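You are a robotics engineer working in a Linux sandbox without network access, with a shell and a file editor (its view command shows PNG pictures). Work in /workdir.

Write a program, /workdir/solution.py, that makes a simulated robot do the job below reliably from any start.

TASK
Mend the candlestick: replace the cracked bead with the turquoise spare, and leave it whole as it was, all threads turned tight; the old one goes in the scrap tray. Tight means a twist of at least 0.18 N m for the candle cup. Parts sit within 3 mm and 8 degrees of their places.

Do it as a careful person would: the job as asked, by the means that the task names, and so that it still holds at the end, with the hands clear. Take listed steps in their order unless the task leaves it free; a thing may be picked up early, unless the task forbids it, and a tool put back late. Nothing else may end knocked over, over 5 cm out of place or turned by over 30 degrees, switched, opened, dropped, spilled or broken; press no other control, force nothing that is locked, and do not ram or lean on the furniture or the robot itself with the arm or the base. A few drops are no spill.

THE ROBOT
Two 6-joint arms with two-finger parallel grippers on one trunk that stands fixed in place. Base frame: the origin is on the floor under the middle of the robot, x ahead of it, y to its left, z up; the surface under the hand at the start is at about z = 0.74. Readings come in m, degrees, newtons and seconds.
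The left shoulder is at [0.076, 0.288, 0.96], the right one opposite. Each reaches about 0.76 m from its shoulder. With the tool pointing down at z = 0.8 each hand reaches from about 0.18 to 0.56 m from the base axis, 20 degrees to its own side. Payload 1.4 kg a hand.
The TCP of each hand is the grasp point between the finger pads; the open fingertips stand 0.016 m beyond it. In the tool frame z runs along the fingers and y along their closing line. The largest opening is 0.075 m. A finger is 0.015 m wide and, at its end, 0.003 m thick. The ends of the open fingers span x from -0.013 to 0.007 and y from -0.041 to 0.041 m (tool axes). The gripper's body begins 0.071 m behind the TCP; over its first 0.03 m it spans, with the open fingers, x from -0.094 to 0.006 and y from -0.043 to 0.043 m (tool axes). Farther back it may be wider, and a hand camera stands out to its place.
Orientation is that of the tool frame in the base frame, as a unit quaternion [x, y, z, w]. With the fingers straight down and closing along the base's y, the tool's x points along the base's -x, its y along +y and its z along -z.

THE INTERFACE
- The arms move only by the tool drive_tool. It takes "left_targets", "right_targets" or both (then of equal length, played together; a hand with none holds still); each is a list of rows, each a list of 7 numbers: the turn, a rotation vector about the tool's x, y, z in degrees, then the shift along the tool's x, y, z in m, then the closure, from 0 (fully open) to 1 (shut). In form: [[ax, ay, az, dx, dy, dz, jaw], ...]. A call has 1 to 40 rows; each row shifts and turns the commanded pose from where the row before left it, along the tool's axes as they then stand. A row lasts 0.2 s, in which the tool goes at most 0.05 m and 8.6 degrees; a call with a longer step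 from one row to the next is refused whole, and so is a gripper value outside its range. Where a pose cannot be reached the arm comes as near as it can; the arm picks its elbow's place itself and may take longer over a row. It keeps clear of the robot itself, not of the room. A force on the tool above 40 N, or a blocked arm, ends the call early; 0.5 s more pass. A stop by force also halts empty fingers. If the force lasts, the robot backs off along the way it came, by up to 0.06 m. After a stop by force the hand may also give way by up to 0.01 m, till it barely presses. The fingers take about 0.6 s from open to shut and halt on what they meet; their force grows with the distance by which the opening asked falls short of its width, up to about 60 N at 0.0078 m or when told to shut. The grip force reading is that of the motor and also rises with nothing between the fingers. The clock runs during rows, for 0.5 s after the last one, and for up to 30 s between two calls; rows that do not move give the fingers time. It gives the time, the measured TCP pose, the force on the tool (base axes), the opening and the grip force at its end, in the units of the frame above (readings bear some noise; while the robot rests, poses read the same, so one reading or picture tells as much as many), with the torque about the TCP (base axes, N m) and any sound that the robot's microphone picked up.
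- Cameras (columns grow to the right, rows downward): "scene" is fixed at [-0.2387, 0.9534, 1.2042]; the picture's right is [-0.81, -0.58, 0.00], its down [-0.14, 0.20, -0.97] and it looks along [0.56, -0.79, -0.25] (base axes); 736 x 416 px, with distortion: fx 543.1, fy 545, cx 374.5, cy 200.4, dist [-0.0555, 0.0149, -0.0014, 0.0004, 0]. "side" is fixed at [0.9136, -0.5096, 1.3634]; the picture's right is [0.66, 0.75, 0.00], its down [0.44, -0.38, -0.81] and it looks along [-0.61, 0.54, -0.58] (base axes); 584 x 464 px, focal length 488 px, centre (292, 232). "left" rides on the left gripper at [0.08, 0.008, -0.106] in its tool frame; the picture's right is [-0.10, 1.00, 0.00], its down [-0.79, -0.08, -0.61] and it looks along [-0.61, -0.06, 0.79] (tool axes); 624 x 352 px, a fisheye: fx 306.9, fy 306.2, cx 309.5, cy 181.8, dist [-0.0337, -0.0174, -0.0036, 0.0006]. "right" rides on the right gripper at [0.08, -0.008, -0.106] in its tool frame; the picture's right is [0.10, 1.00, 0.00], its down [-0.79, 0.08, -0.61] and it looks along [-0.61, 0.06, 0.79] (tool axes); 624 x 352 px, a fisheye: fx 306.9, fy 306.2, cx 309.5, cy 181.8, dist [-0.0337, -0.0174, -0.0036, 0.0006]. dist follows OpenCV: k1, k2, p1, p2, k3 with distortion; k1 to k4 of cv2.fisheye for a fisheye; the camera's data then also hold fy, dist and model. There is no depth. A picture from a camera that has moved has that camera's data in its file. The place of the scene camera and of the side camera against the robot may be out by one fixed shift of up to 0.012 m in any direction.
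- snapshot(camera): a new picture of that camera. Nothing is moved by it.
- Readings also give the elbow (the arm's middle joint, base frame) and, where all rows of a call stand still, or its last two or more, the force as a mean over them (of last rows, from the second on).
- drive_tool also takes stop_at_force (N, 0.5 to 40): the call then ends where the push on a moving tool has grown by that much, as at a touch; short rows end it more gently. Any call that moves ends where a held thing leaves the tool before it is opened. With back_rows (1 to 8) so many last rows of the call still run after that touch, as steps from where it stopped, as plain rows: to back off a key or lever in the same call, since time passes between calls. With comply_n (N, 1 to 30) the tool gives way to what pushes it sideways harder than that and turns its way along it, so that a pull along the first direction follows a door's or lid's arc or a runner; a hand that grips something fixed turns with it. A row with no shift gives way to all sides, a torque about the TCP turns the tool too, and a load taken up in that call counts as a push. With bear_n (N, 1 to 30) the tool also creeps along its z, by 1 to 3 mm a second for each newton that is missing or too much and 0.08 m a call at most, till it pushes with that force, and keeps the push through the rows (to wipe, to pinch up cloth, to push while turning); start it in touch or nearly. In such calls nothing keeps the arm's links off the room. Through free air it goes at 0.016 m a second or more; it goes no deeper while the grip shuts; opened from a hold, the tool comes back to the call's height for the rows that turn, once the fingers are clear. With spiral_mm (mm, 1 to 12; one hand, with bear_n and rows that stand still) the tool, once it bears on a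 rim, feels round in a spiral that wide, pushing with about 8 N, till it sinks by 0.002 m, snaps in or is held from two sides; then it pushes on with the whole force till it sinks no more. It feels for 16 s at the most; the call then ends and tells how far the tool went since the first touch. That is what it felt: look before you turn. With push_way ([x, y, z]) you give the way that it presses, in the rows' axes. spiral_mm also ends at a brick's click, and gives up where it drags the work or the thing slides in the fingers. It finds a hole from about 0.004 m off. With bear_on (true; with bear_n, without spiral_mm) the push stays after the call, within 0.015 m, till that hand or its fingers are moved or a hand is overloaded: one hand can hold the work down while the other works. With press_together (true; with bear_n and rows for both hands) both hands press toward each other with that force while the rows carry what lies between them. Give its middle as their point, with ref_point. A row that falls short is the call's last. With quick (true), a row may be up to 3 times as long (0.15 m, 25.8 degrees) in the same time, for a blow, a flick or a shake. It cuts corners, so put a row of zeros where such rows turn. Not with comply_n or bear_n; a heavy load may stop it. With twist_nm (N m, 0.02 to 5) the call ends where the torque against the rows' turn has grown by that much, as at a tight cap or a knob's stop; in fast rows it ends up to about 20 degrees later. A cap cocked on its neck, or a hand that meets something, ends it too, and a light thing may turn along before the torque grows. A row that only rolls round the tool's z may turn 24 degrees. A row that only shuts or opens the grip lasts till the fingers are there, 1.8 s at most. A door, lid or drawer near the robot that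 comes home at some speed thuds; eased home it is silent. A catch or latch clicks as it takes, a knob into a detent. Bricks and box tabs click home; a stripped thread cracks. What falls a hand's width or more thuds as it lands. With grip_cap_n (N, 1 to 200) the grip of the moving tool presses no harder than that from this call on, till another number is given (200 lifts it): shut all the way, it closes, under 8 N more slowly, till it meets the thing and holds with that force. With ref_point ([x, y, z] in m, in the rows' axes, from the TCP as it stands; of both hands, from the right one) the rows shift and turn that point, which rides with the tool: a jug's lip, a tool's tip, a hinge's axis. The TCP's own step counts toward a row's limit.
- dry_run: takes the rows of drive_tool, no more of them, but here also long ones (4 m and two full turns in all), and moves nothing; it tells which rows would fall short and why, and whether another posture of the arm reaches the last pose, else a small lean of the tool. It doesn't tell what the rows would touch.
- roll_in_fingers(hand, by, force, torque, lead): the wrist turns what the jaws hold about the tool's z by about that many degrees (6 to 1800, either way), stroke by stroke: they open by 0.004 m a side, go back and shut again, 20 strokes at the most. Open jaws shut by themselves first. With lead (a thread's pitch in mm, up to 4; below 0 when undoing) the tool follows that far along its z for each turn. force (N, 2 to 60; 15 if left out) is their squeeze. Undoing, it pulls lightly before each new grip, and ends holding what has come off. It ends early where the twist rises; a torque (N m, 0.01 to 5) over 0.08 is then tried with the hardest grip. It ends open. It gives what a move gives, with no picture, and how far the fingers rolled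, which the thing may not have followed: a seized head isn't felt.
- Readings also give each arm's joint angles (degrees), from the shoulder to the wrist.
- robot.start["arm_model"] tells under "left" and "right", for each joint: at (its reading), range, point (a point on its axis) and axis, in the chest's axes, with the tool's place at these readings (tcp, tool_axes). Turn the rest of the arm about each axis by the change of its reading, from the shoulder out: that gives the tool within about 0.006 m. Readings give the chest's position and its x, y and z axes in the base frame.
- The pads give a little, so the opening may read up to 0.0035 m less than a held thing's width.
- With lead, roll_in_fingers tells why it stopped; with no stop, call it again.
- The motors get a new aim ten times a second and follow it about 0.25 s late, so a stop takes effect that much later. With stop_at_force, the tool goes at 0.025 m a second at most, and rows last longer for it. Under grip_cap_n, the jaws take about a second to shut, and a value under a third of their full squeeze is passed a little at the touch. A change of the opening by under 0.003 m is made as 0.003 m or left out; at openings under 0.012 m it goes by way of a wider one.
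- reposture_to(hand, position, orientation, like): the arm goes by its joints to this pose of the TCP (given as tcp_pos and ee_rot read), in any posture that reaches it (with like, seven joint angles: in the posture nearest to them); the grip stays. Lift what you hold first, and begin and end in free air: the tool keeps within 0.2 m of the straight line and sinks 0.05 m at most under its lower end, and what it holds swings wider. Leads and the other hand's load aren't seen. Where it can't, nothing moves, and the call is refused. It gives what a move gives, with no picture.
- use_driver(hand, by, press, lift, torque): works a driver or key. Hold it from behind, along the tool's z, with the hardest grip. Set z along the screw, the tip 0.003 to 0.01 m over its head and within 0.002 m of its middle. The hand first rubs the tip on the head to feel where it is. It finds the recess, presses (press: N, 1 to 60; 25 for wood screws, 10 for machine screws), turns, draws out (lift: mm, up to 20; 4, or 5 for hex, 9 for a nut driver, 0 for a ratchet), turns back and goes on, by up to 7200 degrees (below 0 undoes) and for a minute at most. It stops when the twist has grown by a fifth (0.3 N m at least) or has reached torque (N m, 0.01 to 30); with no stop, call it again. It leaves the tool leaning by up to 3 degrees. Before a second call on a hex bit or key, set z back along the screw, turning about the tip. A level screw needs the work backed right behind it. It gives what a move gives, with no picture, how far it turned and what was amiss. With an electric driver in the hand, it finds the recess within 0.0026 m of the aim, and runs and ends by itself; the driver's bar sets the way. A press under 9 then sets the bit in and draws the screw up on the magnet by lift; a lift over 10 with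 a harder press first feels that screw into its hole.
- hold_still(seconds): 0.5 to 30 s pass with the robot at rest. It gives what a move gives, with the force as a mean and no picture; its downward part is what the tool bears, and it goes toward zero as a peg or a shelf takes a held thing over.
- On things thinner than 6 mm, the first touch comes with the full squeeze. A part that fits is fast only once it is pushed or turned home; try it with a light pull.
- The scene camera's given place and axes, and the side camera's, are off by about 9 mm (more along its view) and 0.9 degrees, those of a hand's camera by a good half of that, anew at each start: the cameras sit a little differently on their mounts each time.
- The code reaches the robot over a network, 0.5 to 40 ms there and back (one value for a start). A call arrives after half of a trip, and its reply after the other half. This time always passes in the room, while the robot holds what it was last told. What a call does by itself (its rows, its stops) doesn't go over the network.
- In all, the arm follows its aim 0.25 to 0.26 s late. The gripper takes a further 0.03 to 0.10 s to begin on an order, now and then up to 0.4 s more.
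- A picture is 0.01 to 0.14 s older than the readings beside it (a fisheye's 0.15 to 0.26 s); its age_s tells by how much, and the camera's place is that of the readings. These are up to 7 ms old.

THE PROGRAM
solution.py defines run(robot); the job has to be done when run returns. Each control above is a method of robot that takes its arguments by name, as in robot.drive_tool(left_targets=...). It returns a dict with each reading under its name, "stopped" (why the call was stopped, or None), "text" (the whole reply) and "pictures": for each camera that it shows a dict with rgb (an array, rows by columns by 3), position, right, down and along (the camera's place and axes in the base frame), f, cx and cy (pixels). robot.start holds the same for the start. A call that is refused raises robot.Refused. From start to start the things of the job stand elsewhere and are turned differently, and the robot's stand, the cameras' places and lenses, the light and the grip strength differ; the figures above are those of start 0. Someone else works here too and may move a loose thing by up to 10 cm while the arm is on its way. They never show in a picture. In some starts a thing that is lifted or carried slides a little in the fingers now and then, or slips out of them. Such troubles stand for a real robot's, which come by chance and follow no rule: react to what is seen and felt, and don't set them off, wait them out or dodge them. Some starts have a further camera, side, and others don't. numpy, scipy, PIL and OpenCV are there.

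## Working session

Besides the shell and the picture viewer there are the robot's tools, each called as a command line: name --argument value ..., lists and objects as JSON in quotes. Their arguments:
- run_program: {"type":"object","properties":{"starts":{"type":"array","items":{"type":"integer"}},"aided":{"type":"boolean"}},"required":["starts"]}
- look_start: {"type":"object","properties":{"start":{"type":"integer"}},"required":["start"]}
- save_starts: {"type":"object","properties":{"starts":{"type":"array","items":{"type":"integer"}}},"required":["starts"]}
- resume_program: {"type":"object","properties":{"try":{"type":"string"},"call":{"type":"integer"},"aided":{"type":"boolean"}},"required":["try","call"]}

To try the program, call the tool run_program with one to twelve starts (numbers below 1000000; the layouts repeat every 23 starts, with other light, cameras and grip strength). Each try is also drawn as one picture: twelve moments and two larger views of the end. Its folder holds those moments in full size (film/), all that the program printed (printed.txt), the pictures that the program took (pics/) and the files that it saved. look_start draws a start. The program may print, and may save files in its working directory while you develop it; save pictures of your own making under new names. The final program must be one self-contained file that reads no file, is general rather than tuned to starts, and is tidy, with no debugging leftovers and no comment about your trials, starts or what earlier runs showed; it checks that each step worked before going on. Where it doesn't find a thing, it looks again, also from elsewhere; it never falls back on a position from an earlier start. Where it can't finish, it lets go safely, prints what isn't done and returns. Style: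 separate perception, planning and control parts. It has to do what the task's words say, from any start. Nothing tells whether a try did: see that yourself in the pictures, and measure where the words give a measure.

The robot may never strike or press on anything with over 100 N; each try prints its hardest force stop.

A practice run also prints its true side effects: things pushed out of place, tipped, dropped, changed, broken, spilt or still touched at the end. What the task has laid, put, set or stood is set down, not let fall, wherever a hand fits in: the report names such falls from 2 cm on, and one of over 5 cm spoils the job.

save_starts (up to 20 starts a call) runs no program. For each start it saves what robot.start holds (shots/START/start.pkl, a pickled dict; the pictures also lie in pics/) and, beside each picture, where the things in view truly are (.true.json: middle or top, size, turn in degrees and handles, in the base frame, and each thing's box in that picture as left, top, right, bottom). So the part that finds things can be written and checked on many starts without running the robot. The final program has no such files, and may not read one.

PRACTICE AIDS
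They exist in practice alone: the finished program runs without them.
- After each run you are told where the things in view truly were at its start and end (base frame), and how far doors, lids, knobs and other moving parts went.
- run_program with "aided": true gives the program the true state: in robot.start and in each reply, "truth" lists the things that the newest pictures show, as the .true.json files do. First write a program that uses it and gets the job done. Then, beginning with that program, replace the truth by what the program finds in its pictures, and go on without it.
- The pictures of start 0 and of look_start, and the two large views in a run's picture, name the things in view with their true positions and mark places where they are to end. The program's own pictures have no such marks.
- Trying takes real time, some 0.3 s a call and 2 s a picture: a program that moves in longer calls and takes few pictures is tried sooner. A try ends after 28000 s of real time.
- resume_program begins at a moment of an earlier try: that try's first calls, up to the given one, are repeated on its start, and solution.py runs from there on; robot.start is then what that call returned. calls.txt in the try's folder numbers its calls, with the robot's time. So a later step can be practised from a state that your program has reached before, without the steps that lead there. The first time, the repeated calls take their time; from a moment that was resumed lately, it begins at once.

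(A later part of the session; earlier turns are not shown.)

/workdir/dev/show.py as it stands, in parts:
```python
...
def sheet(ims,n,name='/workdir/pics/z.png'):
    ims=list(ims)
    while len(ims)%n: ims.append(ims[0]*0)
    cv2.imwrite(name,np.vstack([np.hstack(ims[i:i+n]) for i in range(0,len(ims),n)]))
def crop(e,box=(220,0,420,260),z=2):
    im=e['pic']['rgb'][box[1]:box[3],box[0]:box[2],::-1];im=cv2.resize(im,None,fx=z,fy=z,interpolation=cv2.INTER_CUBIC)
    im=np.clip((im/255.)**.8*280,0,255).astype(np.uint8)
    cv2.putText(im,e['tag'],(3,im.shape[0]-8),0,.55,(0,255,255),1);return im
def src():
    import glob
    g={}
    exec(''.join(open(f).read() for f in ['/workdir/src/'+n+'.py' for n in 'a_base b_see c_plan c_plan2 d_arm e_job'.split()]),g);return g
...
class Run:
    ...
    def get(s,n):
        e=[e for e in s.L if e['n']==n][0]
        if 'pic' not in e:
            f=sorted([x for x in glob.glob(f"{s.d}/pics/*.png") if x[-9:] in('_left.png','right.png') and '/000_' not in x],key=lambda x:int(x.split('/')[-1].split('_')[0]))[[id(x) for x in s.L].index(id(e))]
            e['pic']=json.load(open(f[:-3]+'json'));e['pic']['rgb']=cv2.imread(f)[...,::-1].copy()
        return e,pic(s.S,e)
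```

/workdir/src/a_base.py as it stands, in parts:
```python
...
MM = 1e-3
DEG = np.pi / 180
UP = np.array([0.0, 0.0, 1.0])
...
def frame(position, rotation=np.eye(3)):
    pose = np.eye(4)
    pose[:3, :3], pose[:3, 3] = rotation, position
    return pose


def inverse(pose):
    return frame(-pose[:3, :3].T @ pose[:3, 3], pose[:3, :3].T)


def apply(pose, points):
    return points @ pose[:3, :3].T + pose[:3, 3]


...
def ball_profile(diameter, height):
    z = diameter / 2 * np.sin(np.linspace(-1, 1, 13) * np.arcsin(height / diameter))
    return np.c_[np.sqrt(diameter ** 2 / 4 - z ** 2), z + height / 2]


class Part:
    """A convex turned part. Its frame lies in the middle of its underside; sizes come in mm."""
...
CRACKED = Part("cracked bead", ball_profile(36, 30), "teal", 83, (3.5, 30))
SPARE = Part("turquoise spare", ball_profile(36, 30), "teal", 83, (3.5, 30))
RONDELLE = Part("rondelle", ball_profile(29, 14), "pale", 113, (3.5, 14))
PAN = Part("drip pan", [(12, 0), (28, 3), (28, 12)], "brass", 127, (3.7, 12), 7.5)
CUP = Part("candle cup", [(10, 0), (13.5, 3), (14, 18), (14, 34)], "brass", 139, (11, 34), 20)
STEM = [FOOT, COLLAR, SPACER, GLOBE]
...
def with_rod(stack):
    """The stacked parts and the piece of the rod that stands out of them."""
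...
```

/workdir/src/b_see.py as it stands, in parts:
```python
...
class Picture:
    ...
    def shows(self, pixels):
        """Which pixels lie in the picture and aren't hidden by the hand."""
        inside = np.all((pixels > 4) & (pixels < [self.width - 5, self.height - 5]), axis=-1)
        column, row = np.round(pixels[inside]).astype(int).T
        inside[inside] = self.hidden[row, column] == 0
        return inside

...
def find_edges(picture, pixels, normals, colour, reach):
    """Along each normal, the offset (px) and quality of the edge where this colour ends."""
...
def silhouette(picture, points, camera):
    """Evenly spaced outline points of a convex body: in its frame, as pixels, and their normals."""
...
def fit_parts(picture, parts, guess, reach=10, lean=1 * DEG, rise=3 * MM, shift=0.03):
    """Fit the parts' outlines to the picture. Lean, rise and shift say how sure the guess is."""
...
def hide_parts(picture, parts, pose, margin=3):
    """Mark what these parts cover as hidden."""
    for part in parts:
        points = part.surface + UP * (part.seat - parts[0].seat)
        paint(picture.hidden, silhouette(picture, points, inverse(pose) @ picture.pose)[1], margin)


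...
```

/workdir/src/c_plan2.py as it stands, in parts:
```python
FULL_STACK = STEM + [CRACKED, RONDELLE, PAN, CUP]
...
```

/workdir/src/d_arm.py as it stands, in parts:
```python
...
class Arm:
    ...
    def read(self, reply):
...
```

```bash
cd /workdir; cat dev/hook.py dev/build.sh dev/show.py
```

```text
# ---------------- dev only ----------------
import pickle, time, traceback, functools
np.set_printoptions(precision=1, suppress=True, linewidth=200)
RESUME = None
LOG = []; N = [0]; TAG = []; NOTES = []
def note(*a):
    NOTES.append(f"[{N[0]}] " + "  " * len(TAG) + " ".join(str(x) for x in a))
class Proxy:
    def __init__(s, r): s.r = r; s.start = r.start; s.Refused = r.Refused
    def __getattr__(s, n):
        f = getattr(s.r, n)
        def g(*a, **k):
            N[0] += 1
            o = f(*a, **k)
            if o.get('stopped') or 'out of reach' in o['text']: note('!!', o.get('stopped'), o['text'][:400].replace('\n', ' / '))
            if o.get('truth'): s.truth = o['truth']
            return o
        return g
def wrap(cls, name, show=None, ret=None):
    f = getattr(cls, name) if cls else globals()[name]
    @functools.wraps(f)
    def g(*a, **k):
        if show: note(name, show(*a, **k))
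        TAG.append(name)
        try: r = f(*a, **k)
        except Exception as e:
            TAG.pop(); note(name, 'RAISED', type(e).__name__, e) if not getattr(e, 'told', 0) else 0; e.told = 1; raise
        TAG.pop()
        if ret: note(name, '->', ret(r, *a, **k))
        return r
    setattr(cls, name, g) if cls else globals().__setitem__(name, g)
mm = lambda v: np.round(np.asarray(v) * 1e3, 1)
_snap = Arm.snapshot
def snap(s):
    p = _snap(s)
    LOG.append(dict(n=N[0], side=s.side, tag='/'.join(TAG[-3:]), pose=p.pose, tool=s.pose, mount=s.mount, opening=s.opening, q=s.q, slack=s.slack, foot=JOB[0].scene.foot, part=getattr(JOB[0].part, 'name', None), held=JOB[0].held, stack=[x.name for x in JOB[0].scene.stack]))
    return p
Arm.snapshot = snap
PARTS = {p.name: p for p in STEM + [CRACKED, SPARE, RONDELLE, PAN, CUP]}
class Pk(pickle.Pickler):
    def persistent_id(s, o):
        if isinstance(o, Part): return o.name
        if isinstance(o, Proxy): return 'robot'
def dump(job, name):
    def d(o):
        if isinstance(o, (Job, Arm, Scene, Chain, Picture)):
            return ('obj', type(o).__name__, {k: d(v) for k, v in o.__dict__.items() if k not in ('robot', 'arm', 'colours', 'linear', 'maps')})
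        if isinstance(o, Part): return ('part', o.name)
        if isinstance(o, list): return [d(x) for x in o]
        if isinstance(o, dict): return ('dict', [(d(k), d(v)) for k, v in o.items()])
        return o
    pickle.dump((d(job), job.arms.index(job.arm), N[0]), open(name, 'wb'))
def undump(robot, name):
    def u(o):
        if isinstance(o, list): return [u(x) for x in o]
        if isinstance(o, tuple) and o[0] == 'part': return PARTS[o[1]]
        if isinstance(o, tuple) and o[0] == 'dict': return {u(k): u(v) for k, v in o[1]}
        if isinstance(o, tuple) and o[0] == 'obj':
            x = object.__new__(globals()[o[1]]); x.__dict__.update({k: u(v) for k, v in o[2].items()})
            if o[1] in ('Job', 'Arm'): x.robot = robot
            return x
        return o
    j, k, N[0] = pickle.load(open(name, 'rb')); j = u(j); j.arm = j.arms[k]; return j
_bring = Job.bring
def bring(s, part, site):
    if SKIP[0]:
        if (part.name, site) != SKIP[0]: return
        SKIP[0] = None
    s.step = (part.name, site); dump(s, f'ck{N[0]}.pkl'); note('=====', part.name, site, 'cpu', round(time.process_time()))
    _bring(s, part, site)
Job.bring = bring
JOB = [None]; SKIP = [None]
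wrap(None, 'fit_mount', ret=lambda r, *a: (round(r[1], 2), mm(r[0][:3, 3] - a[1][:3, 3])))
wrap(None, 'calibrate', ret=lambda r, *a: (mm(r[1]), round(a[2][-1][2].score, 2), r[2]))
wrap(None, 'plan_transfer', ret=lambda r, *a: (r.arm.side, 'tilt', round(angle_between(r.held[:3, 2], -UP) / DEG), 'swing', round((r.yaw - r.arm.chain.bearing(a[3])) / DEG), r.site, mm(r.place)))
wrap(None, 'stroke_ends', ret=lambda r, a, s, h, p: (np.array(r) - a.chain.bearing(p)) / DEG)
wrap(Job, 'calibrate_arm', lambda s: s.arm.side, lambda r, s: np.degrees(s.arm.chain.errors[:9]))
wrap(Job, 'map_table', ret=lambda r, s: ('tray', s.scene.tray is not None and mm(s.scene.tray[:3, 3]), {p.name: mm(v) for p, v in s.scene.loose.items()}))
wrap(Job, 'search', lambda s, p, n: p.name, lambda r, s, p, n: mm(s.scene.loose[p]))
for n in ('search_tray', 'search_candlestick', 'take_off', 'pick_up', 'unscrew', 'screw_on', 'put_on', 'recover', 'inspect', 'give_up'): wrap(Job, n, lambda *a: '')
wrap(Job, 'set_down', lambda s, p, y, site: (mm(p), round((y - s.arm.chain.bearing(p)) / DEG), site), lambda r, s, p, y, site: [mm(v - p) for v in s.scene.loose.values()][-1])
wrap(Job, 'take', ret=lambda r, s, p, pose, tool: (mm(s.arm.opening), mm(s.arm.position - tool[:3, 3])))
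wrap(Job, 'let_go', lambda s: (mm((s.arm.pose @ s.held)[:3, 3] - s.scene.foot), s.arm.force) if s.part else '')
wrap(Job, 'miss', ret=lambda r, s, g: (mm(r), mm(s.held[:3, 3]), np.degrees((s.arm.pose @ s.held)[:2, 2])))
wrap(Job, 'height_over_seat', ret=lambda r, s, *a: (mm(r), mm(s.scene.foot[:2])))
wrap(Job, 'force_cup', ret=lambda r, s, *a: ' '.join(f'{x*100:.0f}' for x in r))
for n in ('see_held', 'see_candlestick', 'view', 'grip_cup', 'measure_mount', 'travel'): wrap(Job, n)
def run(robot):
    robot = Proxy(robot)
    if RESUME:
        job = undump(robot, RESUME); SKIP[0] = job.step; job.survey = lambda: None
    else: job = Job(robot)
    JOB[0] = job
    try:
        job.mend(); print('DONE')
    except (Trouble, robot.Refused) as t:
        print('NOT FINISHED', t); note(traceback.format_exc()[-1500:])
        try: job.give_up()
        except Exception: note(traceback.format_exc()[-1500:])
    except Exception:
        print(traceback.format_exc()[-700:]); note(traceback.format_exc())
    print('calls', N[0], 'pics', len(LOG), 'cpu', round(time.process_time()))
    open('notes.txt', 'w').write('\n'.join(NOTES).replace('array', '').replace('np.float64', '') + '\n'); pickle.dump(LOG, open('log.pkl', 'wb'))
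#!/bin/sh
# usage: build.sh            -> final;  build.sh dev [checkpoint]
cd /workdir
cat src/a_base.py src/b_see.py src/c_plan.py src/c_plan2.py src/d_arm.py src/e_job.py > solution.py
if [ "$1" = dev ]; then
  if [ -n "$2" ]; then sed "s#^RESUME = None#RESUME = '/workdir/$2'#" dev/hook.py >> solution.py; else cat dev/hook.py >> solution.py; fi
fi
python3 -c "exec(open('solution.py').read())"
import pickle,cv2,numpy as np,sys
def sheet(ims,n,name='/workdir/pics/z.png'):
    ims=list(ims)
    while len(ims)%n: ims.append(ims[0]*0)
    cv2.imwrite(name,np.vstack([np.hstack(ims[i:i+n]) for i in range(0,len(ims),n)]))
def crop(e,box=(220,0,420,260),z=2):
    im=e['pic']['rgb'][box[1]:box[3],box[0]:box[2],::-1];im=cv2.resize(im,None,fx=z,fy=z,interpolation=cv2.INTER_CUBIC)
    im=np.clip((im/255.)**.8*280,0,255).astype(np.uint8)
    cv2.putText(im,e['tag'],(3,im.shape[0]-8),0,.55,(0,255,255),1);return im
def src():
    import glob
    g={}
    exec(''.join(open(f).read() for f in ['/workdir/src/'+n+'.py' for n in 'a_base b_see c_plan c_plan2 d_arm e_job'.split()]),g);return g
def pic(S,e):
    p=S['Picture'](e['pic']);p.pose=e['pose'];S['hide_hand'](p,e['mount'],e['opening']);return p
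def over(S,e,p,items,half=60,z=5,centre=None):
    pcs=sum([S['visible_contours'](p,parts,S['inverse'](pose)@p.pose) for parts,pose in items],[])
    c=np.vstack([q[1] for q in pcs]);c=((c.min(0)+c.max(0))/2).astype(int) if centre is None else np.array(centre)
    x0,y0=max(0,c[0]-half),max(0,c[1]-half);x0=min(x0,p.width-2*half);y0=min(y0,p.height-2*half)
    im=crop(e,(x0,y0,x0+2*half,y0+2*half),z)
    for q in pcs:
        for u in q[1]: cv2.circle(im,tuple(np.round((u-[x0,y0]+.5)*z-.5).astype(int).tolist()),1,(0,0,255),-1)
    return im
import json,glob
class Run:
    def __init__(s,S,name):
        s.S=S;s.d=glob.glob(f'/workdir/runs/{name}*')[0];s.L=pickle.load(open(s.d+'/log.pkl','rb'));s.P={p.name:p for p in S['FULL_STACK']+[S['SPARE']]}
        for e in s.L: e['tag0']=e['tag'];e['tag']=f"{e['n']} {e['tag'].split('/')[-1]}"
    def get(s,n):
        e=[e for e in s.L if e['n']==n][0]
        if 'pic' not in e:
            f=sorted([x for x in glob.glob(f"{s.d}/pics/*.png") if x[-9:] in('_left.png','right.png') and '/000_' not in x],key=lambda x:int(x.split('/')[-1].split('_')[0]))[[id(x) for x in s.L].index(id(e))]
            e['pic']=json.load(open(f[:-3]+'json'));e['pic']['rgb']=cv2.imread(f)[...,::-1].copy()
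        return e,pic(s.S,e)
```

```bash
cd /workdir; grep -n "=====\|put_on\|miss" runs/023_start100/notes.txt | tail -60 | cut -c1-170; cat > dev/t4.py <<'E'
from show import *
S=src()
R=Run(S,'023_start100')
print([(e['n'],e['tag0'].split('/')[-1],e['part']) for e in R.L if e['n']<75 or e['n']>370])
E
cd dev; python3 t4.py
```

```text
42:[186] ===== drip pan table cpu 11
49:[203] ===== rondelle table cpu 12
56:[220] ===== cracked bead tray cpu 13
63:[239] ===== turquoise spare rod cpu 14
67:[248] put_on 
68:[250]   miss -> (([ -0.1,  -0.1, -15.2]), ([ 2.6,  0.5, 23.6]), ([-0.2,  0.1]))
69:[252]   miss -> (([ 0.5, -0.2, -3.1]), ([ 2.8,  0.5, 23.4]), ([0., 0.]))
70:[254]   miss -> (([ 1.1,  0.1, -0.7]), ([ 2.8,  0.4, 23.2]), ([0.4, 0.2]))
71:[256]   miss -> (([-0.4, -0.1, -0.8]), ([ 2.8,  0.4, 23.3]), ([0.1, 0. ]))
72:[258]   miss -> (([1.1, 0.2, 3.6]), ([ 2.8,  0.4, 23.3]), ([1.5, 0.5]))
75:[263] ===== rondelle rod cpu 15
99:[328] put_on 
100:[330]   miss -> (([ -2.8,   0.3, -17.6]), ([-0.6,  0.6, 22.3]), ([-0.5,  0.1]))
101:[332]   miss -> (([ 0.3,  0.2, -1.7]), ([-0.5,  0.5, 22. ]), ([0.2, 0.2]))
102:[334]   miss -> (([-0.6, -0.1, -1.8]), ([-0.5,  0.5, 22. ]), ([0., 0.]))
103:[336]   miss -> (([0.9, 0.2, 1.6]), ([-0.5,  0.5, 22. ]), ([1.2, 0.4]))
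104:[338]   miss -> (([-1.3, -0.7, -2.1]), ([-0.9,  0.7, 22.7]), ([-0.6, -0.3]))
105:[340]   miss -> (([-0. , -0.4, -3. ]), ([-0.5,  0.6, 22.1]), ([-0. , -0.1]))
106:[342]   miss -> (([ 0.9, -0. ,  1.1]), ([-0.5,  0.5, 22.1]), ([0.7, 0.2]))
107:[344]   miss -> (([-0.1,  0. ,  1.1]), ([-0.5,  0.6, 22.1]), ([0.5, 0.2]))
108:[346]   miss -> (([-0.5, -0. ,  2.9]), ([-0.3,  0.4, 21.7]), ([1.1, 0.4]))
111:[351] ===== drip pan rod cpu 21
115:[361] put_on 
116:[363]   miss -> (([ -0.7,   1.4, -14.2]), ([ 1.2,  0.4, 19.7]), ([0.4, 0.5]))
117:[365]   miss -> (([ 1.2,  0.7, -2.7]), ([ 1.3,  0.3, 19.5]), ([0.1, 0.2]))
118:[367]   miss -> (([ 1.9,  0.6, -1.5]), ([ 1.5,  0.2, 19.2]), ([0.4, 0.2]))
119:[369]   miss -> (([-0.9, -0.6, -1.4]), ([ 1.4,  0.3, 19.4]), ([-0.2,  0. ]))
120:[371]   miss -> (([ 0.4, -0.3,  4.2]), ([ 1.5,  0.2, 19.2]), ([1.2, 0.5]))
123:[376] ===== candle cup rod cpu 22
127:[385] put_on 
128:[387]   miss -> (([  1.3,   0.9, -17.1]), ([ 6.5,  0. , 22.1]), ([-0.2,  0.3]))
129:[389]   miss -> (([ 0.6, -0.5, -1.7]), ([ 6.8, -0. , 21.7]), ([ 0.5, -0. ]))
130:[391]   miss -> (([-0.4, -0.5, -1.7]), ([ 6.9, -0. , 21.6]), ([ 0.3, -0.1]))
131:[393]   miss -> (([ 0. , -0.7, -1.2]), ([ 6.8, -0. , 21.7]), ([1.2, 0.3]))
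132:[395]   miss -> (([-1.4, -1.2, -7.7]), ([ 7.1, -0.1, 21.4]), ([-0.9, -0.5]))
133:[397]   miss -> (([ 0.8,  0. , -3. ]), ([ 7.2, -0. , 21.2]), ([ 0.2, -0. ]))
134:[399]   miss -> (([2. , 0.1, 1.6]), ([ 7.4, -0. , 21.1]), ([1. , 0.2]))
135:[401]   miss -> (([ 1.5, -0. ,  1.8]), ([ 7.1,  0. , 21.4]), ([0.9, 0.1]))
136:[403]   miss -> (([ 0.9, -0.4,  0.7]), ([ 7. , -0. , 21.5]), ([ 0.6, -0.1]))
137:[405]   miss -> (([-1. , -0.7,  0.6]), ([ 6.9, -0. , 21.6]), ([ 0.3, -0.1]))
138:[407]   miss -> (([-0.6, -0.5,  0.5]), ([ 7. , -0. , 21.5]), ([ 0.3, -0.1]))
139:[409]   miss -> (([-0.5, -0.5, -1.4]), ([ 6.9,  0. , 21.6]), ([0.7, 0. ]))
140:[411]   miss -> (([-2.9, -1.5, -7.4]), ([ 6.7, -0. , 21.7]), ([-1.5, -0.8]))
141:[413]   miss -> (([ 2.8,  1. , -1.3]), ([ 6.9, -0. , 21.6]), ([ 0.3, -0.1]))
142:[415]   miss -> (([-1.4, -0.6, -1.4]), ([ 6.9, -0. , 21.5]), ([-0.4, -0.4]))
143:[417]   miss -> (([-1.4, -0.6, -1.3]), ([ 6.9, -0. , 21.6]), ([-0.4, -0.4]))
144:[419]   miss -> (([-1.3, -0.5, -1.4]), ([ 6.9, -0.1, 21.6]), ([-0.4, -0.4]))
145:[421]   miss -> (([-1.3, -0.5, -1.3]), ([ 6.9, -0. , 21.5]), ([-0.4, -0.4]))
146:[423]   miss -> (([-1.2, -0.5, -1.3]), ([ 6.9, -0. , 21.5]), ([-0.4, -0.4]))
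147:[425]   miss -> (([-0.5, -0.2, -1.6]), ([ 7.2, -0.1, 21.3]), ([-0.4, -0.4]))
148:[427]   miss -> (([ 0.1, -0.2, -1.8]), ([ 7.4, -0. , 21. ]), ([ 0.5, -0.1]))
149:[429]   miss -> (([-2.5, -1.2, -6.6]), ([ 6.9, -0. , 21.5]), ([-1.6, -0.8]))
150:[431]   miss -> (([ 0.2, -0.3, -2.6]), ([ 7.3,  0. , 21.1]), ([-0. , -0.3]))
151:[433]   miss -> (([ 0.5, -0.8,  0.5]), ([ 6.9,  0. , 21.5]), ([ 0.4, -0.2]))
152:[435]   miss -> (([-1.9, -1.1,  0.6]), ([ 6.6, -0. , 21.8]), ([ 0.1, -0.3]))
153:[437]   miss -> (([-0.6, -0.7,  0.3]), ([ 7.1, -0. , 21.3]), ([ 0.1, -0.3]))
154:[439]   miss -> (([-0.7, -0.8, -1.5]), ([ 7. ,  0. , 21.4]), ([ 0.7, -0.1]))
155:[440] put_on RAISED Trouble the candle cup won't go onto the rod
163:    self.put_on(yaw)
168:  File "solution.py", line 1478, in put_on
[(1, '', None), (2, '', None), (9, 'view', None), (12, 'measure_mount', None), (15, 'measure_mount', None), (18, 'measure_mount', None), (20, 'view', None), (22, 'view', None), (24, 'view', None), (26, 'view', None), (28, 'view', None), (30, 'view', None), (32, 'view', None), (34, 'view', None), (36, 'view', None), (38, 'view', None), (41, 'take_off', None), (43, 'take_off', None), (46, 'grip_cup', None), (61, 'grip_cup', None), (68, 'grip_cup', None), (74, 'grip_cup', None), (371, 'miss', 'drip pan'), (376, 'put_on', None), (379, 'pick_up', None), (381, 'pick_up', None), (385, 'pick_up', 'candle cup'), (387, 'miss', 'candle cup'), (389, 'miss', 'candle cup'), (391, 'miss', 'candle cup'), (393, 'miss', 'candle cup'), (395, 'miss', 'candle cup'), (397, 'miss', 'candle cup'), (399, 'miss', 'candle cup'), (401, 'miss', 'candle cup'), (403, 'miss', 'candle cup'), (405, 'miss', 'candle cup'), (407, 'miss', 'candle cup'), (409, 'miss', 'candle cup'), (411, 'miss', 'candle cup'), (413, 'miss', 'candle cup'),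 (415, 'miss', 'candle cup'), (417, 'miss', 'candle cup'), (419, 'miss', 'candle cup'), (421, 'miss', 'candle cup'), (423, 'miss', 'candle cup'), (425, 'miss', 'candle cup'), (427, 'miss', 'candle cup'), (429, 'miss', 'candle cup'), (431, 'miss', 'candle cup'), (433, 'miss', 'candle cup'), (435, 'miss', 'candle cup'), (437, 'miss', 'candle cup'), (439, 'miss', 'candle cup')]
```

```bash
cd /workdir/dev; cat > t4.py <<'E'
from show import *
S=src()
R=Run(S,'023_start100')
ims=[]
for n,box in ((43,(230,60,390,260)),(381,(230,60,390,260)),(385,(230,60,390,260)),(391,(230,60,390,260))):
    e,p=R.get(n); ims.append(crop(e,box,3))
sheet(ims,4)
E
python3 t4.py
```

```text
(no output)
```

View /workdir/pics/z.png

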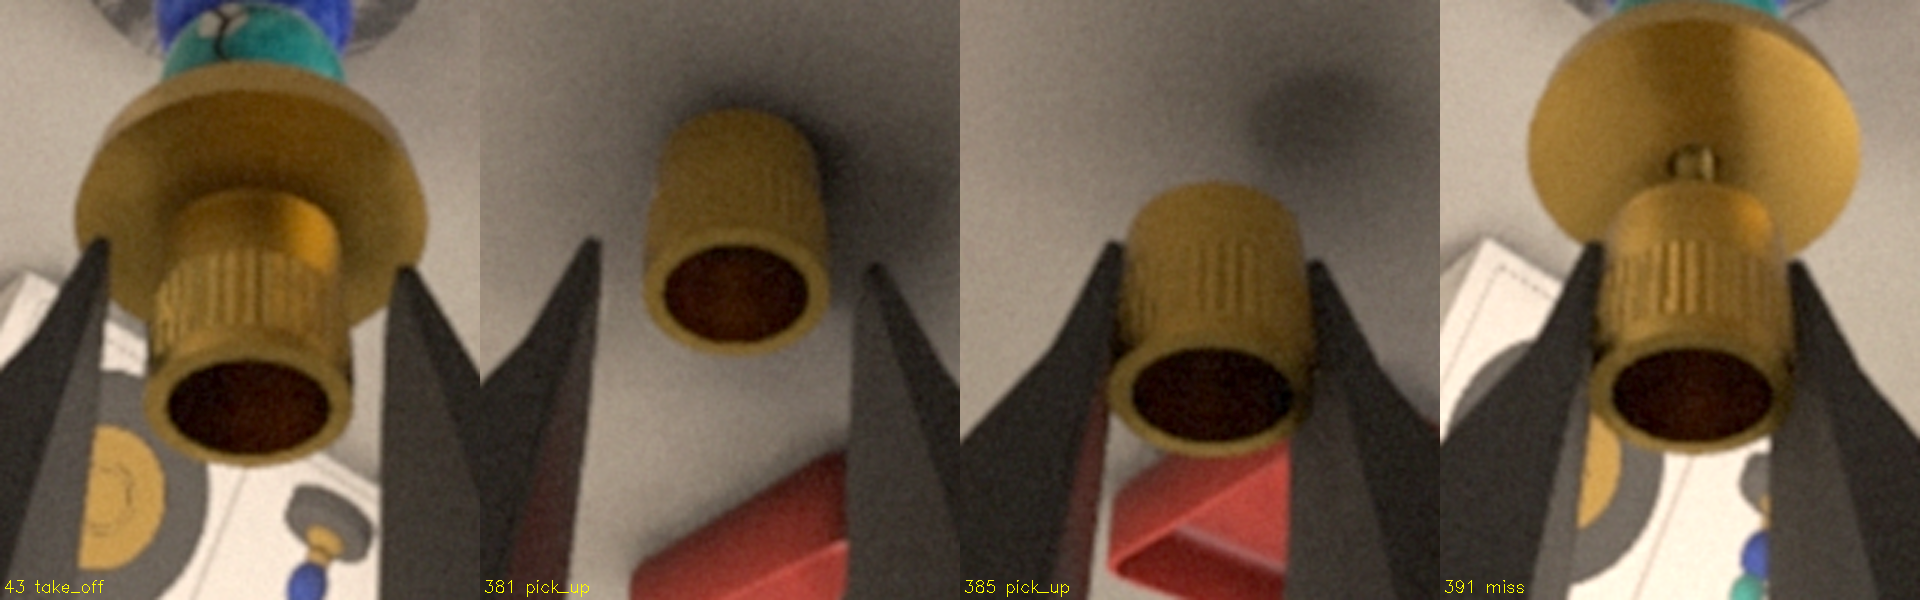

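```bash
cd /workdir/dev; cat > t5.py <<'E'
from show import *
from scipy.optimize import least_squares
S=src();globals().update({k:S[k] for k in 'Part fit_parts frame inverse apply UP MM DEG silhouette find_edges hide_parts with_rod CUP FULL_STACK turn_about upright'.split()})
def cup(x): 
    r0,rb,z1,rk,zk0,zk1,rt,zt,rh,zh=x
    return Part('cup',[(r0,0),(rb,z1),(rk,zk0),(rk,zk1),(rt,zt)],'brass',139,(rh,zh),20)
x=np.array([12,13.5,1.5,14.3,17,30,13.8,33.7,11.2,33.7]);x0=x.copy()
obs=[]
for name in ('023_start100','023_start102','023_start92'):
    R=Run(S,name);seen=0
    for e in R.L:
        t=e['tag0'].split('/')
        if e['n']<3: continue
        seated=len(e['stack'])==8 and seen==0 and t[-1] in('view','take_off','grip_cup') and 'map_table' not in t and 'measure_mount' not in t
        if t[-1]=='grip_cup': seen=1
        held=e['part']=='candle cup' and t[-1] in ('set_down','pick_up')
        table=name=='023_start100' and e['n'] in (379,381)
        if not(seated or held or table): continue
        e,p=R.get(e['n'])
        if seated:
            f=S['find_candlestick'](p,FULL_STACK,e['foot'][2],3*DEG)
            if f is None: continue
            h=p.hidden.copy();hide_parts(p,[CUP],f.pose@frame(UP*.139),4)
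            g=fit_parts(p,FULL_STACK[:-1],f.pose,4,(.5 if t[-1]!='view' else 2)*DEG,3*MM);p.hidden=h
            if t[-1]!='view': g=fit_parts(p,FULL_STACK[:-1],frame(apply(g.pose,g.pivot)-g.pivot),4,.3*DEG,3*MM) if 0 else g
            obs.append(dict(k='seated',p=p,pose=g.pose@frame(UP*.139),tag=(name[4:],e['n']),R=R,e=e))
        else:
            pose=e['tool']@e['held'] if held else frame(S['find_loose'](p,CUP,e['foot'][2],0)[0].pose[:3,3])
            obs.append(dict(k='free',p=p,pose=frame(pose[:3,3]),tag=(name[4:],e['n']),R=R,e=e))
print(len(obs))
def curves(c,o):
    cam=inverse(o['pose'])@o['p'].pose
    return silhouette(o['p'],c.surface,cam),silhouette(o['p'],c.hole,cam)
def dist(pix,pts,nrm):
    d=np.linalg.norm(pts[:,None]-pix[None],axis=2).argmin(1)
    return np.sum((pts-pix[d])*nrm[d],1)
for it in range(3):
    c=cup(x)
    for o in obs:
        if o['k']=='free': o['pose']=fit_parts(o['p'],[c],o['pose'],6,.3*DEG,10*MM,10*MM).pose
        o['E']=[]
        for (pt,pix,nrm),col in zip(curves(c,o),('brass','dark')):
            s=o['p'].shows(pix)
            off,q=find_edges(o['p'],pix[s],nrm[s],col,3)
            o['E'].append(((pix[s]+off[:,None]*nrm[s])[q>.3],q[q>.3]))
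    def res(y):
        c=cup(y);r=[]
        for o in obs:
            for (pt,pix,nrm),(E,q) in zip(curves(c,o),o['E']):
                if len(E): r.append(dist(pix,E,nrm)*q)
        return np.r_[np.concatenate(r),(y-x0)/np.array([1,.5,1,.5,1,1,.5,.5,.5,.5])]
    s=least_squares(res,x,loss='cauchy',f_scale=.5,diff_step=5e-3,max_nfev=6);x=s.x
    print(np.round(x,2),round(s.cost,1))
c=cup(x)
for o in obs:
    f=fit_parts(o['p'],[c],o['pose'],4,.3*DEG,10*MM,10*MM);g=fit_parts(o['p'],[CUP],o['pose'],4,.3*DEG,10*MM,10*MM)
    print(o['k'],o['tag'],round(np.linalg.norm(o['pose'][:3,3]-o['p'].pose[:3,3])*1e3),np.round((apply(f.pose,f.pivot)-apply(o['pose'],f.pivot))*1e3,1),round(f.score,2),'| old',np.round((apply(g.pose,g.pivot)-apply(o['pose'],g.pivot))*1e3,1),round(g.score,2))
E
time python3 t5.py
```

```text
36Traceback (most recent call last):
  File "/workdir/dev/t5.py", line 44, in <module>
    off,q=find_edges(o['p'],pix[s],nrm[s],col,3)
          ~~~~~~~~~~^^^^^^^^^^^^^^^^^^^^^^^^^^^^
  File "<string>", line 241, in find_edges
  File "<string>", line 238, in slopes
  File "<string>", line 218, in sample
ValueError: cannot reshape array of size 0 into shape (0,newaxis,2)

real	0m9.434s
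user	0m9.134s
sys	0m0.421s
```

```bash
cd /workdir/dev; sed -i "s/            off,q=find_edges(o\['p'\],pix\[s\],nrm\[s\],col,3)/            if not s.any(): o['E'].append(([],[])); continue\n&/" t5.py; time python3 t5.py
```

```text
36
[11.98 13.99  2.43 14.75 18.13 30.   13.94 33.77 11.45 33.42] 211.6
[11.68 14.13  2.75 14.78 17.51 29.95 14.04 33.72 11.5  33.41] 191.3
[11.59 14.19  2.88 14.78 17.23 29.96 14.04 33.74 11.5  33.41] 189.8
seated ('start100', 20) 294 [ 0.9 -0.2 -1. ] 0.52 | old [-2.9  0.1  1.3] 0.47
seated ('start100', 22) 235 [-0.8 -0.4  0.4] 0.61 | old [-4.5 -2.2  4.4] 0.59
seated ('start100', 24) 231 [ 0.1  0.9 -1.5] 0.62 | old [-0.9 -2.9  2.6] 0.63
seated ('start100', 26) 232 [-0.9  0.3  0.5] 0.5 | old [-3.6  1.7  3.7] 0.45
seated ('start100', 28) 261 [0. 0. 0.] 0.0 | old [0. 0. 0.] 0.0
seated ('start100', 30) 253 [0. 0. 0.] 0.0 | old [0. 0. 0.] 0.0
seated ('start100', 32) 198 [-0.4 -0.1 -0. ] 0.65 | old [-3.8 -1.8  3.3] 0.59
seated ('start100', 41) 184 [-0.1 -0.  -0.5] 0.63 | old [-3.  -1.5  2.6] 0.6
seated ('start100', 43) 147 [-0.5 -0.1  0.5] 0.64 | old [-4.  -1.8  2.7] 0.6
seated ('start100', 46) 148 [-0.2  0.1  0.4] 0.56 | old [-2.8  3.2  2.6] 0.55
free ('start100', 180) 150 [-0.  -0.1  0. ] 1.0 | old [-1.  -1.4  0.9] 0.85
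free ('start100', 379) 191 [ 0.1  0.1 -0.1] 0.92 | old [-2.1 -2.9  3.7] 0.83
free ('start100', 381) 167 [-0. -0.  0.] 0.91 | old [-2.4 -3.2  3. ] 0.79
free ('start100', 385) 151 [-0. -0.  0.] 1.0 | old [-1.  -1.6  0.9] 0.97
seated ('start102', 20) 318 [ 0.1 -0.   0.1] 0.52 | old [-1.9 -1.1  0.7] 0.48
seated ('start102', 22) 239 [-0.3 -0.  -0.4] 0.54 | old [-3.7 -1.8  3.3] 0.5
seated ('start102', 24) 235 [ 0.1  0.9 -1.3] 0.63 | old [-0.7 -3.   2.8] 0.63
seated ('start102', 26) 237 [-0.5 -0.  -0.1] 0.47 | old [-3.6  1.3  3.2] 0.44
seated ('start102', 28) 267 [ 0.1 -0.4  0. ] 0.01 | old [-0.   0.2 -0. ] 0.02
seated ('start102', 30) 260 [0. 0. 0.] 0.0 | old [0. 0. 0.] 0.0
seated ('start102', 32) 203 [ 0.1  0.2 -0.6] 0.58 | old [-3.4 -1.7  2.8] 0.56
seated ('start102', 41) 185 [ 0.7  0.4 -1.5] 0.6 | old [-2.5 -1.3  2. ] 0.59
seated ('start102', 43) 151 [-0.4 -0.2  0.7] 0.62 | old [-4.3 -2.4  3.1] 0.6
seated ('start102', 46) 153 [-0.1  0.   0.3] 0.48 | old [-3.   3.   2.7] 0.48
free ('start102', 216) 153 [-0. -0.  0.] 0.76 | old [-0.9 -1.1  0.9] 0.7
seated ('start92', 20) 296 [ 0.7 -0.5 -1.1] 0.57 | old [-3.1  2.4  2.2] 0.5
seated ('start92', 22) 234 [-0.8  0.5  0.5] 0.62 | old [-4.1  3.1  4.4] 0.59
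seated ('start92', 24) 229 [-0.4 -0.2 -0.4] 0.58 | old [-4.2 -1.   3.6] 0.51
seated ('start92', 26) 231 [ 0.  -0.3 -0.9] 0.72 | old [0.  3.9 3.6] 0.71
seated ('start92', 28) 265 [ 2.2 -2.8  4.6] 0.41 | old [-0.2  1.  -0.5] 0.35
seated ('start92', 30) 262 [0. 0. 0.] 0.0 | old [0. 0. 0.] 0.0
seated ('start92', 32) 197 [ 0.  -0.  -0.4] 0.5 | old [-2.9  2.4  2.8] 0.47
seated ('start92', 41) 180 [-0.4  0.2  0.1] 0.36 | old [-2.4  2.   2.4] 0.35
seated ('start92', 43) 147 [-0.2  0.2  0.4] 0.62 | old [-3.3  2.8  2.5] 0.61
seated ('start92', 46) 149 [0.3 0.5 0.6] 0.63 | old [2.1 4.3 3. ] 0.61
free ('start92', 175) 144 [-0.1  0.1  0.1] 0.85 | old [-1.1  1.   0.6] 0.63
real	0m14.049s
user	0m15.240s
sys	0m0.296s
```

```bash
cd /workdir; python3 - <<'E'
import re
s=open('src/a_base.py').read()
s=s.replace('''CUP = Part("candle cup", [(10, 0), (13.5, 3), (14, 18), (14, 34)], "brass", 139, (11, 34), 20)''','''CUP = Part("candle cup", [(11.6, 0), (14.2, 2.9), (14.8, 17), (14.8, 30), (14, 33.8)], "brass", 139, (11.5, 33.4), 20)''')
open('src/a_base.py','w').write(s)
E
cd dev; cat > t6.py <<'E'
from show import *
S=src();globals().update({k:S[k] for k in 'Part fit_parts frame inverse apply UP MM DEG silhouette find_edges hide_parts with_rod CUP FULL_STACK turn_about upright'.split()})
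for name in ('023_start100','023_start102','023_start92'):
    R=Run(S,name)
    for e in R.L:
        t=e['tag0'].split('/')
        if e['part'] or t[-1] not in('take_off','put_on') or len(e['stack'])==8: continue
        e,p=R.get(e['n']);st=[R.P[n] for n in e['stack']]
        f=fit_parts(p,with_rod(st),frame(e['foot']),8,.5*DEG,2*MM)
        top=st[-1];pose=f.pose@frame(UP*top.seat)
        h=p.hidden.copy();hide_parts(p,with_rod(st)[len(st):],f.pose@frame(UP*(top.seat+top.height)),2)
        g=fit_parts(p,[top],pose,4,.3*DEG,10*MM,10*MM);p.hidden=h
        hide_parts(p,with_rod(st)[len(st)-1:],pose,3)
        b=fit_parts(p,st[:-1],f.pose,4,.3*DEG,10*MM,10*MM)
        d=apply(g.pose,g.pivot)-apply(b.pose,g.pivot+UP*top.seat)
        ray=apply(g.pose,g.pivot)-p.pose[:3,3]
        print(name[4:],e['n'],top.name,round(np.linalg.norm(ray)*1e3),np.round(d*1e3,1),'along',round(d@ray/np.linalg.norm(ray)*1e3,1),round(g.score,2),round(b.score,2),round(b.count))
E
python3 t6.py
```

```text
start100 189 drip pan 166 [-0.7 -0.1  1.9] along -2.0 0.92 0.78 131
start100 191 drip pan 141 [-0.8 -0.2  2. ] along -2.0 0.86 0.73 161
start100 206 rondelle 178 [ 1.   0.6 -1.9] along 2.2 0.83 0.8 150
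start100 208 rondelle 141 [ 0.9  0.5 -0.6] along 1.2 0.94 0.7 183
start100 223 cracked bead 198 [-0.5 -0.1  1.1] along -1.2 0.82 0.8 112
start100 225 cracked bead 136 [-0.9 -0.3  0.8] along -1.2 0.79 0.62 148
start100 263 turquoise spare 193 [-0.8 -0.1  1. ] along -1.2 0.98 0.76 113
start100 351 rondelle 178 [ 1.3  0.7 -2.8] along 3.1 0.85 0.81 160
start100 376 drip pan 162 [-0.4 -0.1  1.9] along -1.7 0.93 0.79 137
start102 225 drip pan 170 [-0.2  0.   1.1] along -0.9 0.93 0.76 132
start102 227 drip pan 147 [-0.5 -0.   1.7] along -1.5 0.86 0.74 166
start102 244 rondelle 186 [ 1.4  0.6 -2.5] along 2.9 0.77 0.83 157
start102 246 rondelle 148 [ 0.8  0.7 -0.5] along 1.1 0.9 0.78 206
start102 267 cracked bead 200 [-0.4 -0.5  0.5] along -0.7 0.88 0.81 116
start102 269 cracked bead 140 [-1.1 -0.6  1.7] along -2.1 0.76 0.69 166
start102 356 turquoise spare 195 [-0.4 -0.2  0.5] along -0.7 1.0 0.79 120
start92 185 drip pan 164 [-0.5  0.4  1.4] along -1.5 0.94 0.78 140
start92 187 drip pan 140 [-0.7  0.6  1.8] along -1.9 0.88 0.8 184
start92 202 rondelle 178 [ 1.5 -1.  -2.6] along 3.2 0.73 0.83 162
start92 204 rondelle 140 [ 1.  -0.9 -1.2] along 1.8 0.77 0.8 214
start92 220 cracked bead 193 [-0.3  0.5  0.8] along -1.0 0.91 0.81 117
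start92 222 cracked bead 135 [-0.3  0.4  0.7] along -0.8 0.77 0.8 194
start92 313 turquoise spare 190 [-0.2  1.   0.9] along -1.2 0.98 0.83 129
```

```bash
cd /workdir/dev; cat > t7.py <<'E'
from show import *
from scipy.optimize import least_squares
S=src();globals().update({k:S[k] for k in 'Part fit_parts frame inverse apply UP MM DEG silhouette find_edges hide_parts with_rod CUP PAN RONDELLE SPARE CRACKED FULL_STACK turn_about upright ball_profile'.split()})
def ell(d,h,e,dz):
    p=ball_profile(d,h);z=p[:,1]-h/2;p[:,0]=d/2*np.sqrt(np.maximum(1-(z/(d/2))**2*e,.01));p[:,1]+=dz;return p
M={'drip pan':(lambda x:Part('p',[(x[0],0),(x[1],x[2]),(x[3],x[4])],'brass',127,(x[5],x[6]),7.5),[12,28,3,28,12,3.7,12],[1,.5,1,.5,.5,.3,.5]),
'rondelle':(lambda x:Part('p',ell(*x[:4]),'pale',113,(x[4],x[5])),[29,14,1,0,3.5,14],[.5,.5,.5,.3,.3,.3]),
'bead':(lambda x:Part('p',ell(*x[:4]),'teal',83,(x[4],x[5])),[36,30,1,0,3.5,30],[.5,.5,.1,.3,.3,.3])}
Rs=[Run(S,n) for n in('023_start100','023_start102','023_start92')]
def dist(pix,pts,nrm):
    d=np.linalg.norm(pts[:,None]-pix[None],axis=2).argmin(1)
    return np.sum((pts-pix[d])*nrm[d],1)
def curves(c,o):
    cam=inverse(o['pose'])@o['p'].pose
    return silhouette(o['p'],c.surface,cam),silhouette(o['p'],c.hole,cam)
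for key,(make,x0,sp) in M.items():
  is_=lambda n:n==key or key=='bead' and n in('cracked bead','turquoise spare')
  x0=np.array(x0,float)+10;x=x0.copy();obs=[];mk=lambda y:make(y-10)
  for R in Rs:
    for e in R.L:
        t=e['tag0'].split('/')
        seated=not e['part'] and t[-1] in('take_off','put_on') and is_(e['stack'][-1])
        held=is_(e['part']) and t[-1] in ('set_down','pick_up')
        if not(seated or held): continue
        e,p=R.get(e['n'])
        if seated:
            st=[R.P[n] for n in e['stack']];top=st[-1]
            f=fit_parts(p,with_rod(st),frame(e['foot']),8,.5*DEG,2*MM);h=p.hidden.copy()
            hide_parts(p,with_rod(st)[len(st)-1:],f.pose@frame(UP*top.seat),3)
            b=fit_parts(p,st[:-1],f.pose,4,.3*DEG,10*MM,10*MM);p.hidden=h
            hide_parts(p,with_rod(st)[len(st):],f.pose@frame(UP*(top.seat+top.height)),2)
            obs.append(dict(k='seated',p=p,pose=b.pose@frame(UP*top.seat),tag=(R.d[-3:],e['n']),old=top))
        else: obs.append(dict(k='free',p=p,pose=e['tool']@e['held'],tag=(R.d[-3:],e['n']),old=R.P[e['part']]))
  for it in range(3):
    c=mk(x)
    for o in obs:
        if o['k']=='free': o['pose']=fit_parts(o['p'],[c],o['pose'],6,.3*DEG,10*MM,10*MM).pose
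        o['E']=[]
        for (pt,pix,nrm),col in zip(curves(c,o),(c.colour,'dark')):
            s=o['p'].shows(pix)
            if not s.any(): o['E'].append(([],[])); continue
            off,q=find_edges(o['p'],pix[s],nrm[s],col,3)
            o['E'].append(((pix[s]+off[:,None]*nrm[s])[q>.3],q[q>.3]))
    def res(y):
        c=mk(y);r=[]
        for o in obs:
            for (pt,pix,nrm),(E,q) in zip(curves(c,o),o['E']):
                if len(E): r.append(dist(pix,E,nrm)*q)
        return np.r_[np.concatenate(r),(y-x0)/np.array(sp)]
    s=least_squares(res,x,loss='cauchy',f_scale=.5,diff_step=3e-3,max_nfev=6);x=s.x
  print(key,np.round(x-10,2),round(s.cost,1))
  c=mk(x)
  for o in obs:
    f=fit_parts(o['p'],[c],o['pose'],4,.3*DEG,10*MM,10*MM);g=fit_parts(o['p'],[o['old']],o['pose'],4,.3*DEG,10*MM,10*MM)
    print(o['k'],o['tag'],np.round((apply(f.pose,f.pivot)-apply(o['pose'],f.pivot))*1e3,1),round(f.score,2),'| old',np.round((apply(g.pose,g.pivot)-apply(o['pose'],g.pivot))*1e3,1),round(g.score,2))
E
time python3 t7.py
```

```text
drip pan [12.   27.38  2.5  28.61 12.47  4.55 12.09] 67.4
seated ('100', 189) [-0.3  0.1  0.2] 0.96 | old [-0.7 -0.1  1.9] 0.92
seated ('100', 191) [-0.2  0.1  0.5] 0.97 | old [-0.8 -0.2  2. ] 0.85
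free ('100', 197) [ 0.   0.  -0.1] 0.9 | old [-0.4 -0.5  1.3] 0.79
free ('100', 361) [ 0.   0.  -0.1] 0.9 | old [-0.5 -0.5  1.3] 0.78
seated ('100', 376) [-0.   0.1  0.2] 0.98 | old [-0.3 -0.1  1.7] 0.93
seated ('102', 225) [ 0.3  0.2 -0.5] 0.99 | old [-0.1  0.1  1. ] 0.93
seated ('102', 227) [0.1 0.2 0.2] 0.94 | old [-0.5  0.   1.6] 0.86
free ('102', 234) [ 0.   0.  -0.1] 0.97 | old [-0.5 -0.4  1.3] 0.86
seated ('t92', 185) [-0.   0.1 -0.4] 0.93 | old [-0.5  0.5  1.4] 0.94
seated ('t92', 187) [-0.1  0.   0.2] 0.9 | old [-0.8  0.7  1.9] 0.87
free ('t92', 193) [-0.   0.  -0.1] 0.92 | old [-0.4  0.7  1.3] 0.8
rondelle [29.44 14.48  1.33 -0.08  4.57 14.05] 43.5
seated ('100', 206) [ 0.4  0.3 -0.9] 0.88 | old [ 1.   0.6 -1.9] 0.83
seated ('100', 208) [0.  0.1 0.1] 0.92 | old [ 0.9  0.5 -0.6] 0.94
free ('100', 214) [ 0.1  0.1 -0. ] 0.67 | old [-0.2  0.   0. ] 0.46
free ('100', 328) [ 0.3  0.3 -0.3] 0.61 | old [-0.7 -0.6  0.6] 0.55
seated ('100', 351) [ 0.1  0.2 -1. ] 0.86 | old [ 1.3  0.7 -2.8] 0.85
seated ('102', 244) [ 0.5  0.1 -1. ] 0.75 | old [ 1.5  0.7 -2.7] 0.77
seated ('102', 246) [0.  0.1 0.2] 0.93 | old [ 0.8  0.7 -0.5] 0.9
free ('102', 258) [-0.1 -0.2  0.2] 0.6 | old [ 0.4  0.8 -0.7] 0.48
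seated ('t92', 202) [ 0.4 -0.3 -1.1] 0.75 | old [ 1.5 -1.  -2.6] 0.73
seated ('t92', 204) [-0.1  0.2  0. ] 0.91 | old [ 0.9 -0.8 -1.1] 0.77
free ('t92', 210) [-0.1  0.1  0.1] 0.74 | old [ 0.7 -1.3 -1.1] 0.62
bead [36.5  30.08  1.08  0.15  4.73 30.3 ] 62.6
seated ('100', 223) [ 0.3  0.3 -0.5] 0.84 | old [-0.5 -0.1  1. ] 0.82
seated ('100', 225) [-0.2  0.   0.1] 0.76 | old [-0.9 -0.3  0.8] 0.8
free ('100', 233) [ 0.  0. -0.] 0.48 | old [-0.3 -0.6  0.5] 0.34
free ('100', 248) [-0.  0. -0.] 0.83 | old [-0.1  0.1  0.2] 0.64
seated ('100', 263) [-0.   0.3 -0.6] 0.99 | old [-0.8 -0.1  1. ] 0.97
seated ('102', 267) [ 0.5  0.1 -1.3] 0.91 | old [-0.4 -0.5  0.5] 0.88
seated ('102', 269) [-0.4 -0.2  0.6] 0.7 | old [-1.1 -0.6  1.7] 0.76
free ('102', 276) [-0. -0.  0.] 0.72 | old [ 0.1  0.1 -0.1] 0.66
free ('102', 318) [-0.  0.  0.] 0.77 | old [0.1 0.1 0. ] 0.67
free ('102', 320) [-0.  0.  0.] 0.8 | old [ 0.1  0.1 -0. ] 0.66
free ('102', 337) [-0. -0. -0.] 0.78 | old [ 0.2  0.1 -0.2] 0.62
seated ('102', 356) [ 0.3  0.2 -1. ] 1.0 | old [-0.4 -0.2  0.5] 1.0
seated ('t92', 220) [ 0.3 -0.1 -0.8] 0.91 | old [-0.3  0.5  0.7] 0.91
seated ('t92', 222) [-0.1  0.1  0.3] 0.83 | old [-0.3  0.4  0.7] 0.77
free ('t92', 230) [-0.1  0.   0. ] 0.75 | old [ 0.2 -0.  -0.1] 0.7
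free ('t92', 272) [-0. -0.  0.] 0.72 | old [0.  0.1 0. ] 0.57
free ('t92', 274) [-0. -0.  0.] 0.76 | old [ 0.1  0.2 -0.2] 0.71
free ('t92', 294) [-0.  0.  0.] 0.63 | old [ 0.1 -0.1 -0.1] 0.53
seated ('t92', 313) [ 0.5  0.5 -0.6] 0.98 | old [-0.2  1.   0.9] 0.98
real	0m9.398s
user	0m10.411s
sys	0m0.097s
```

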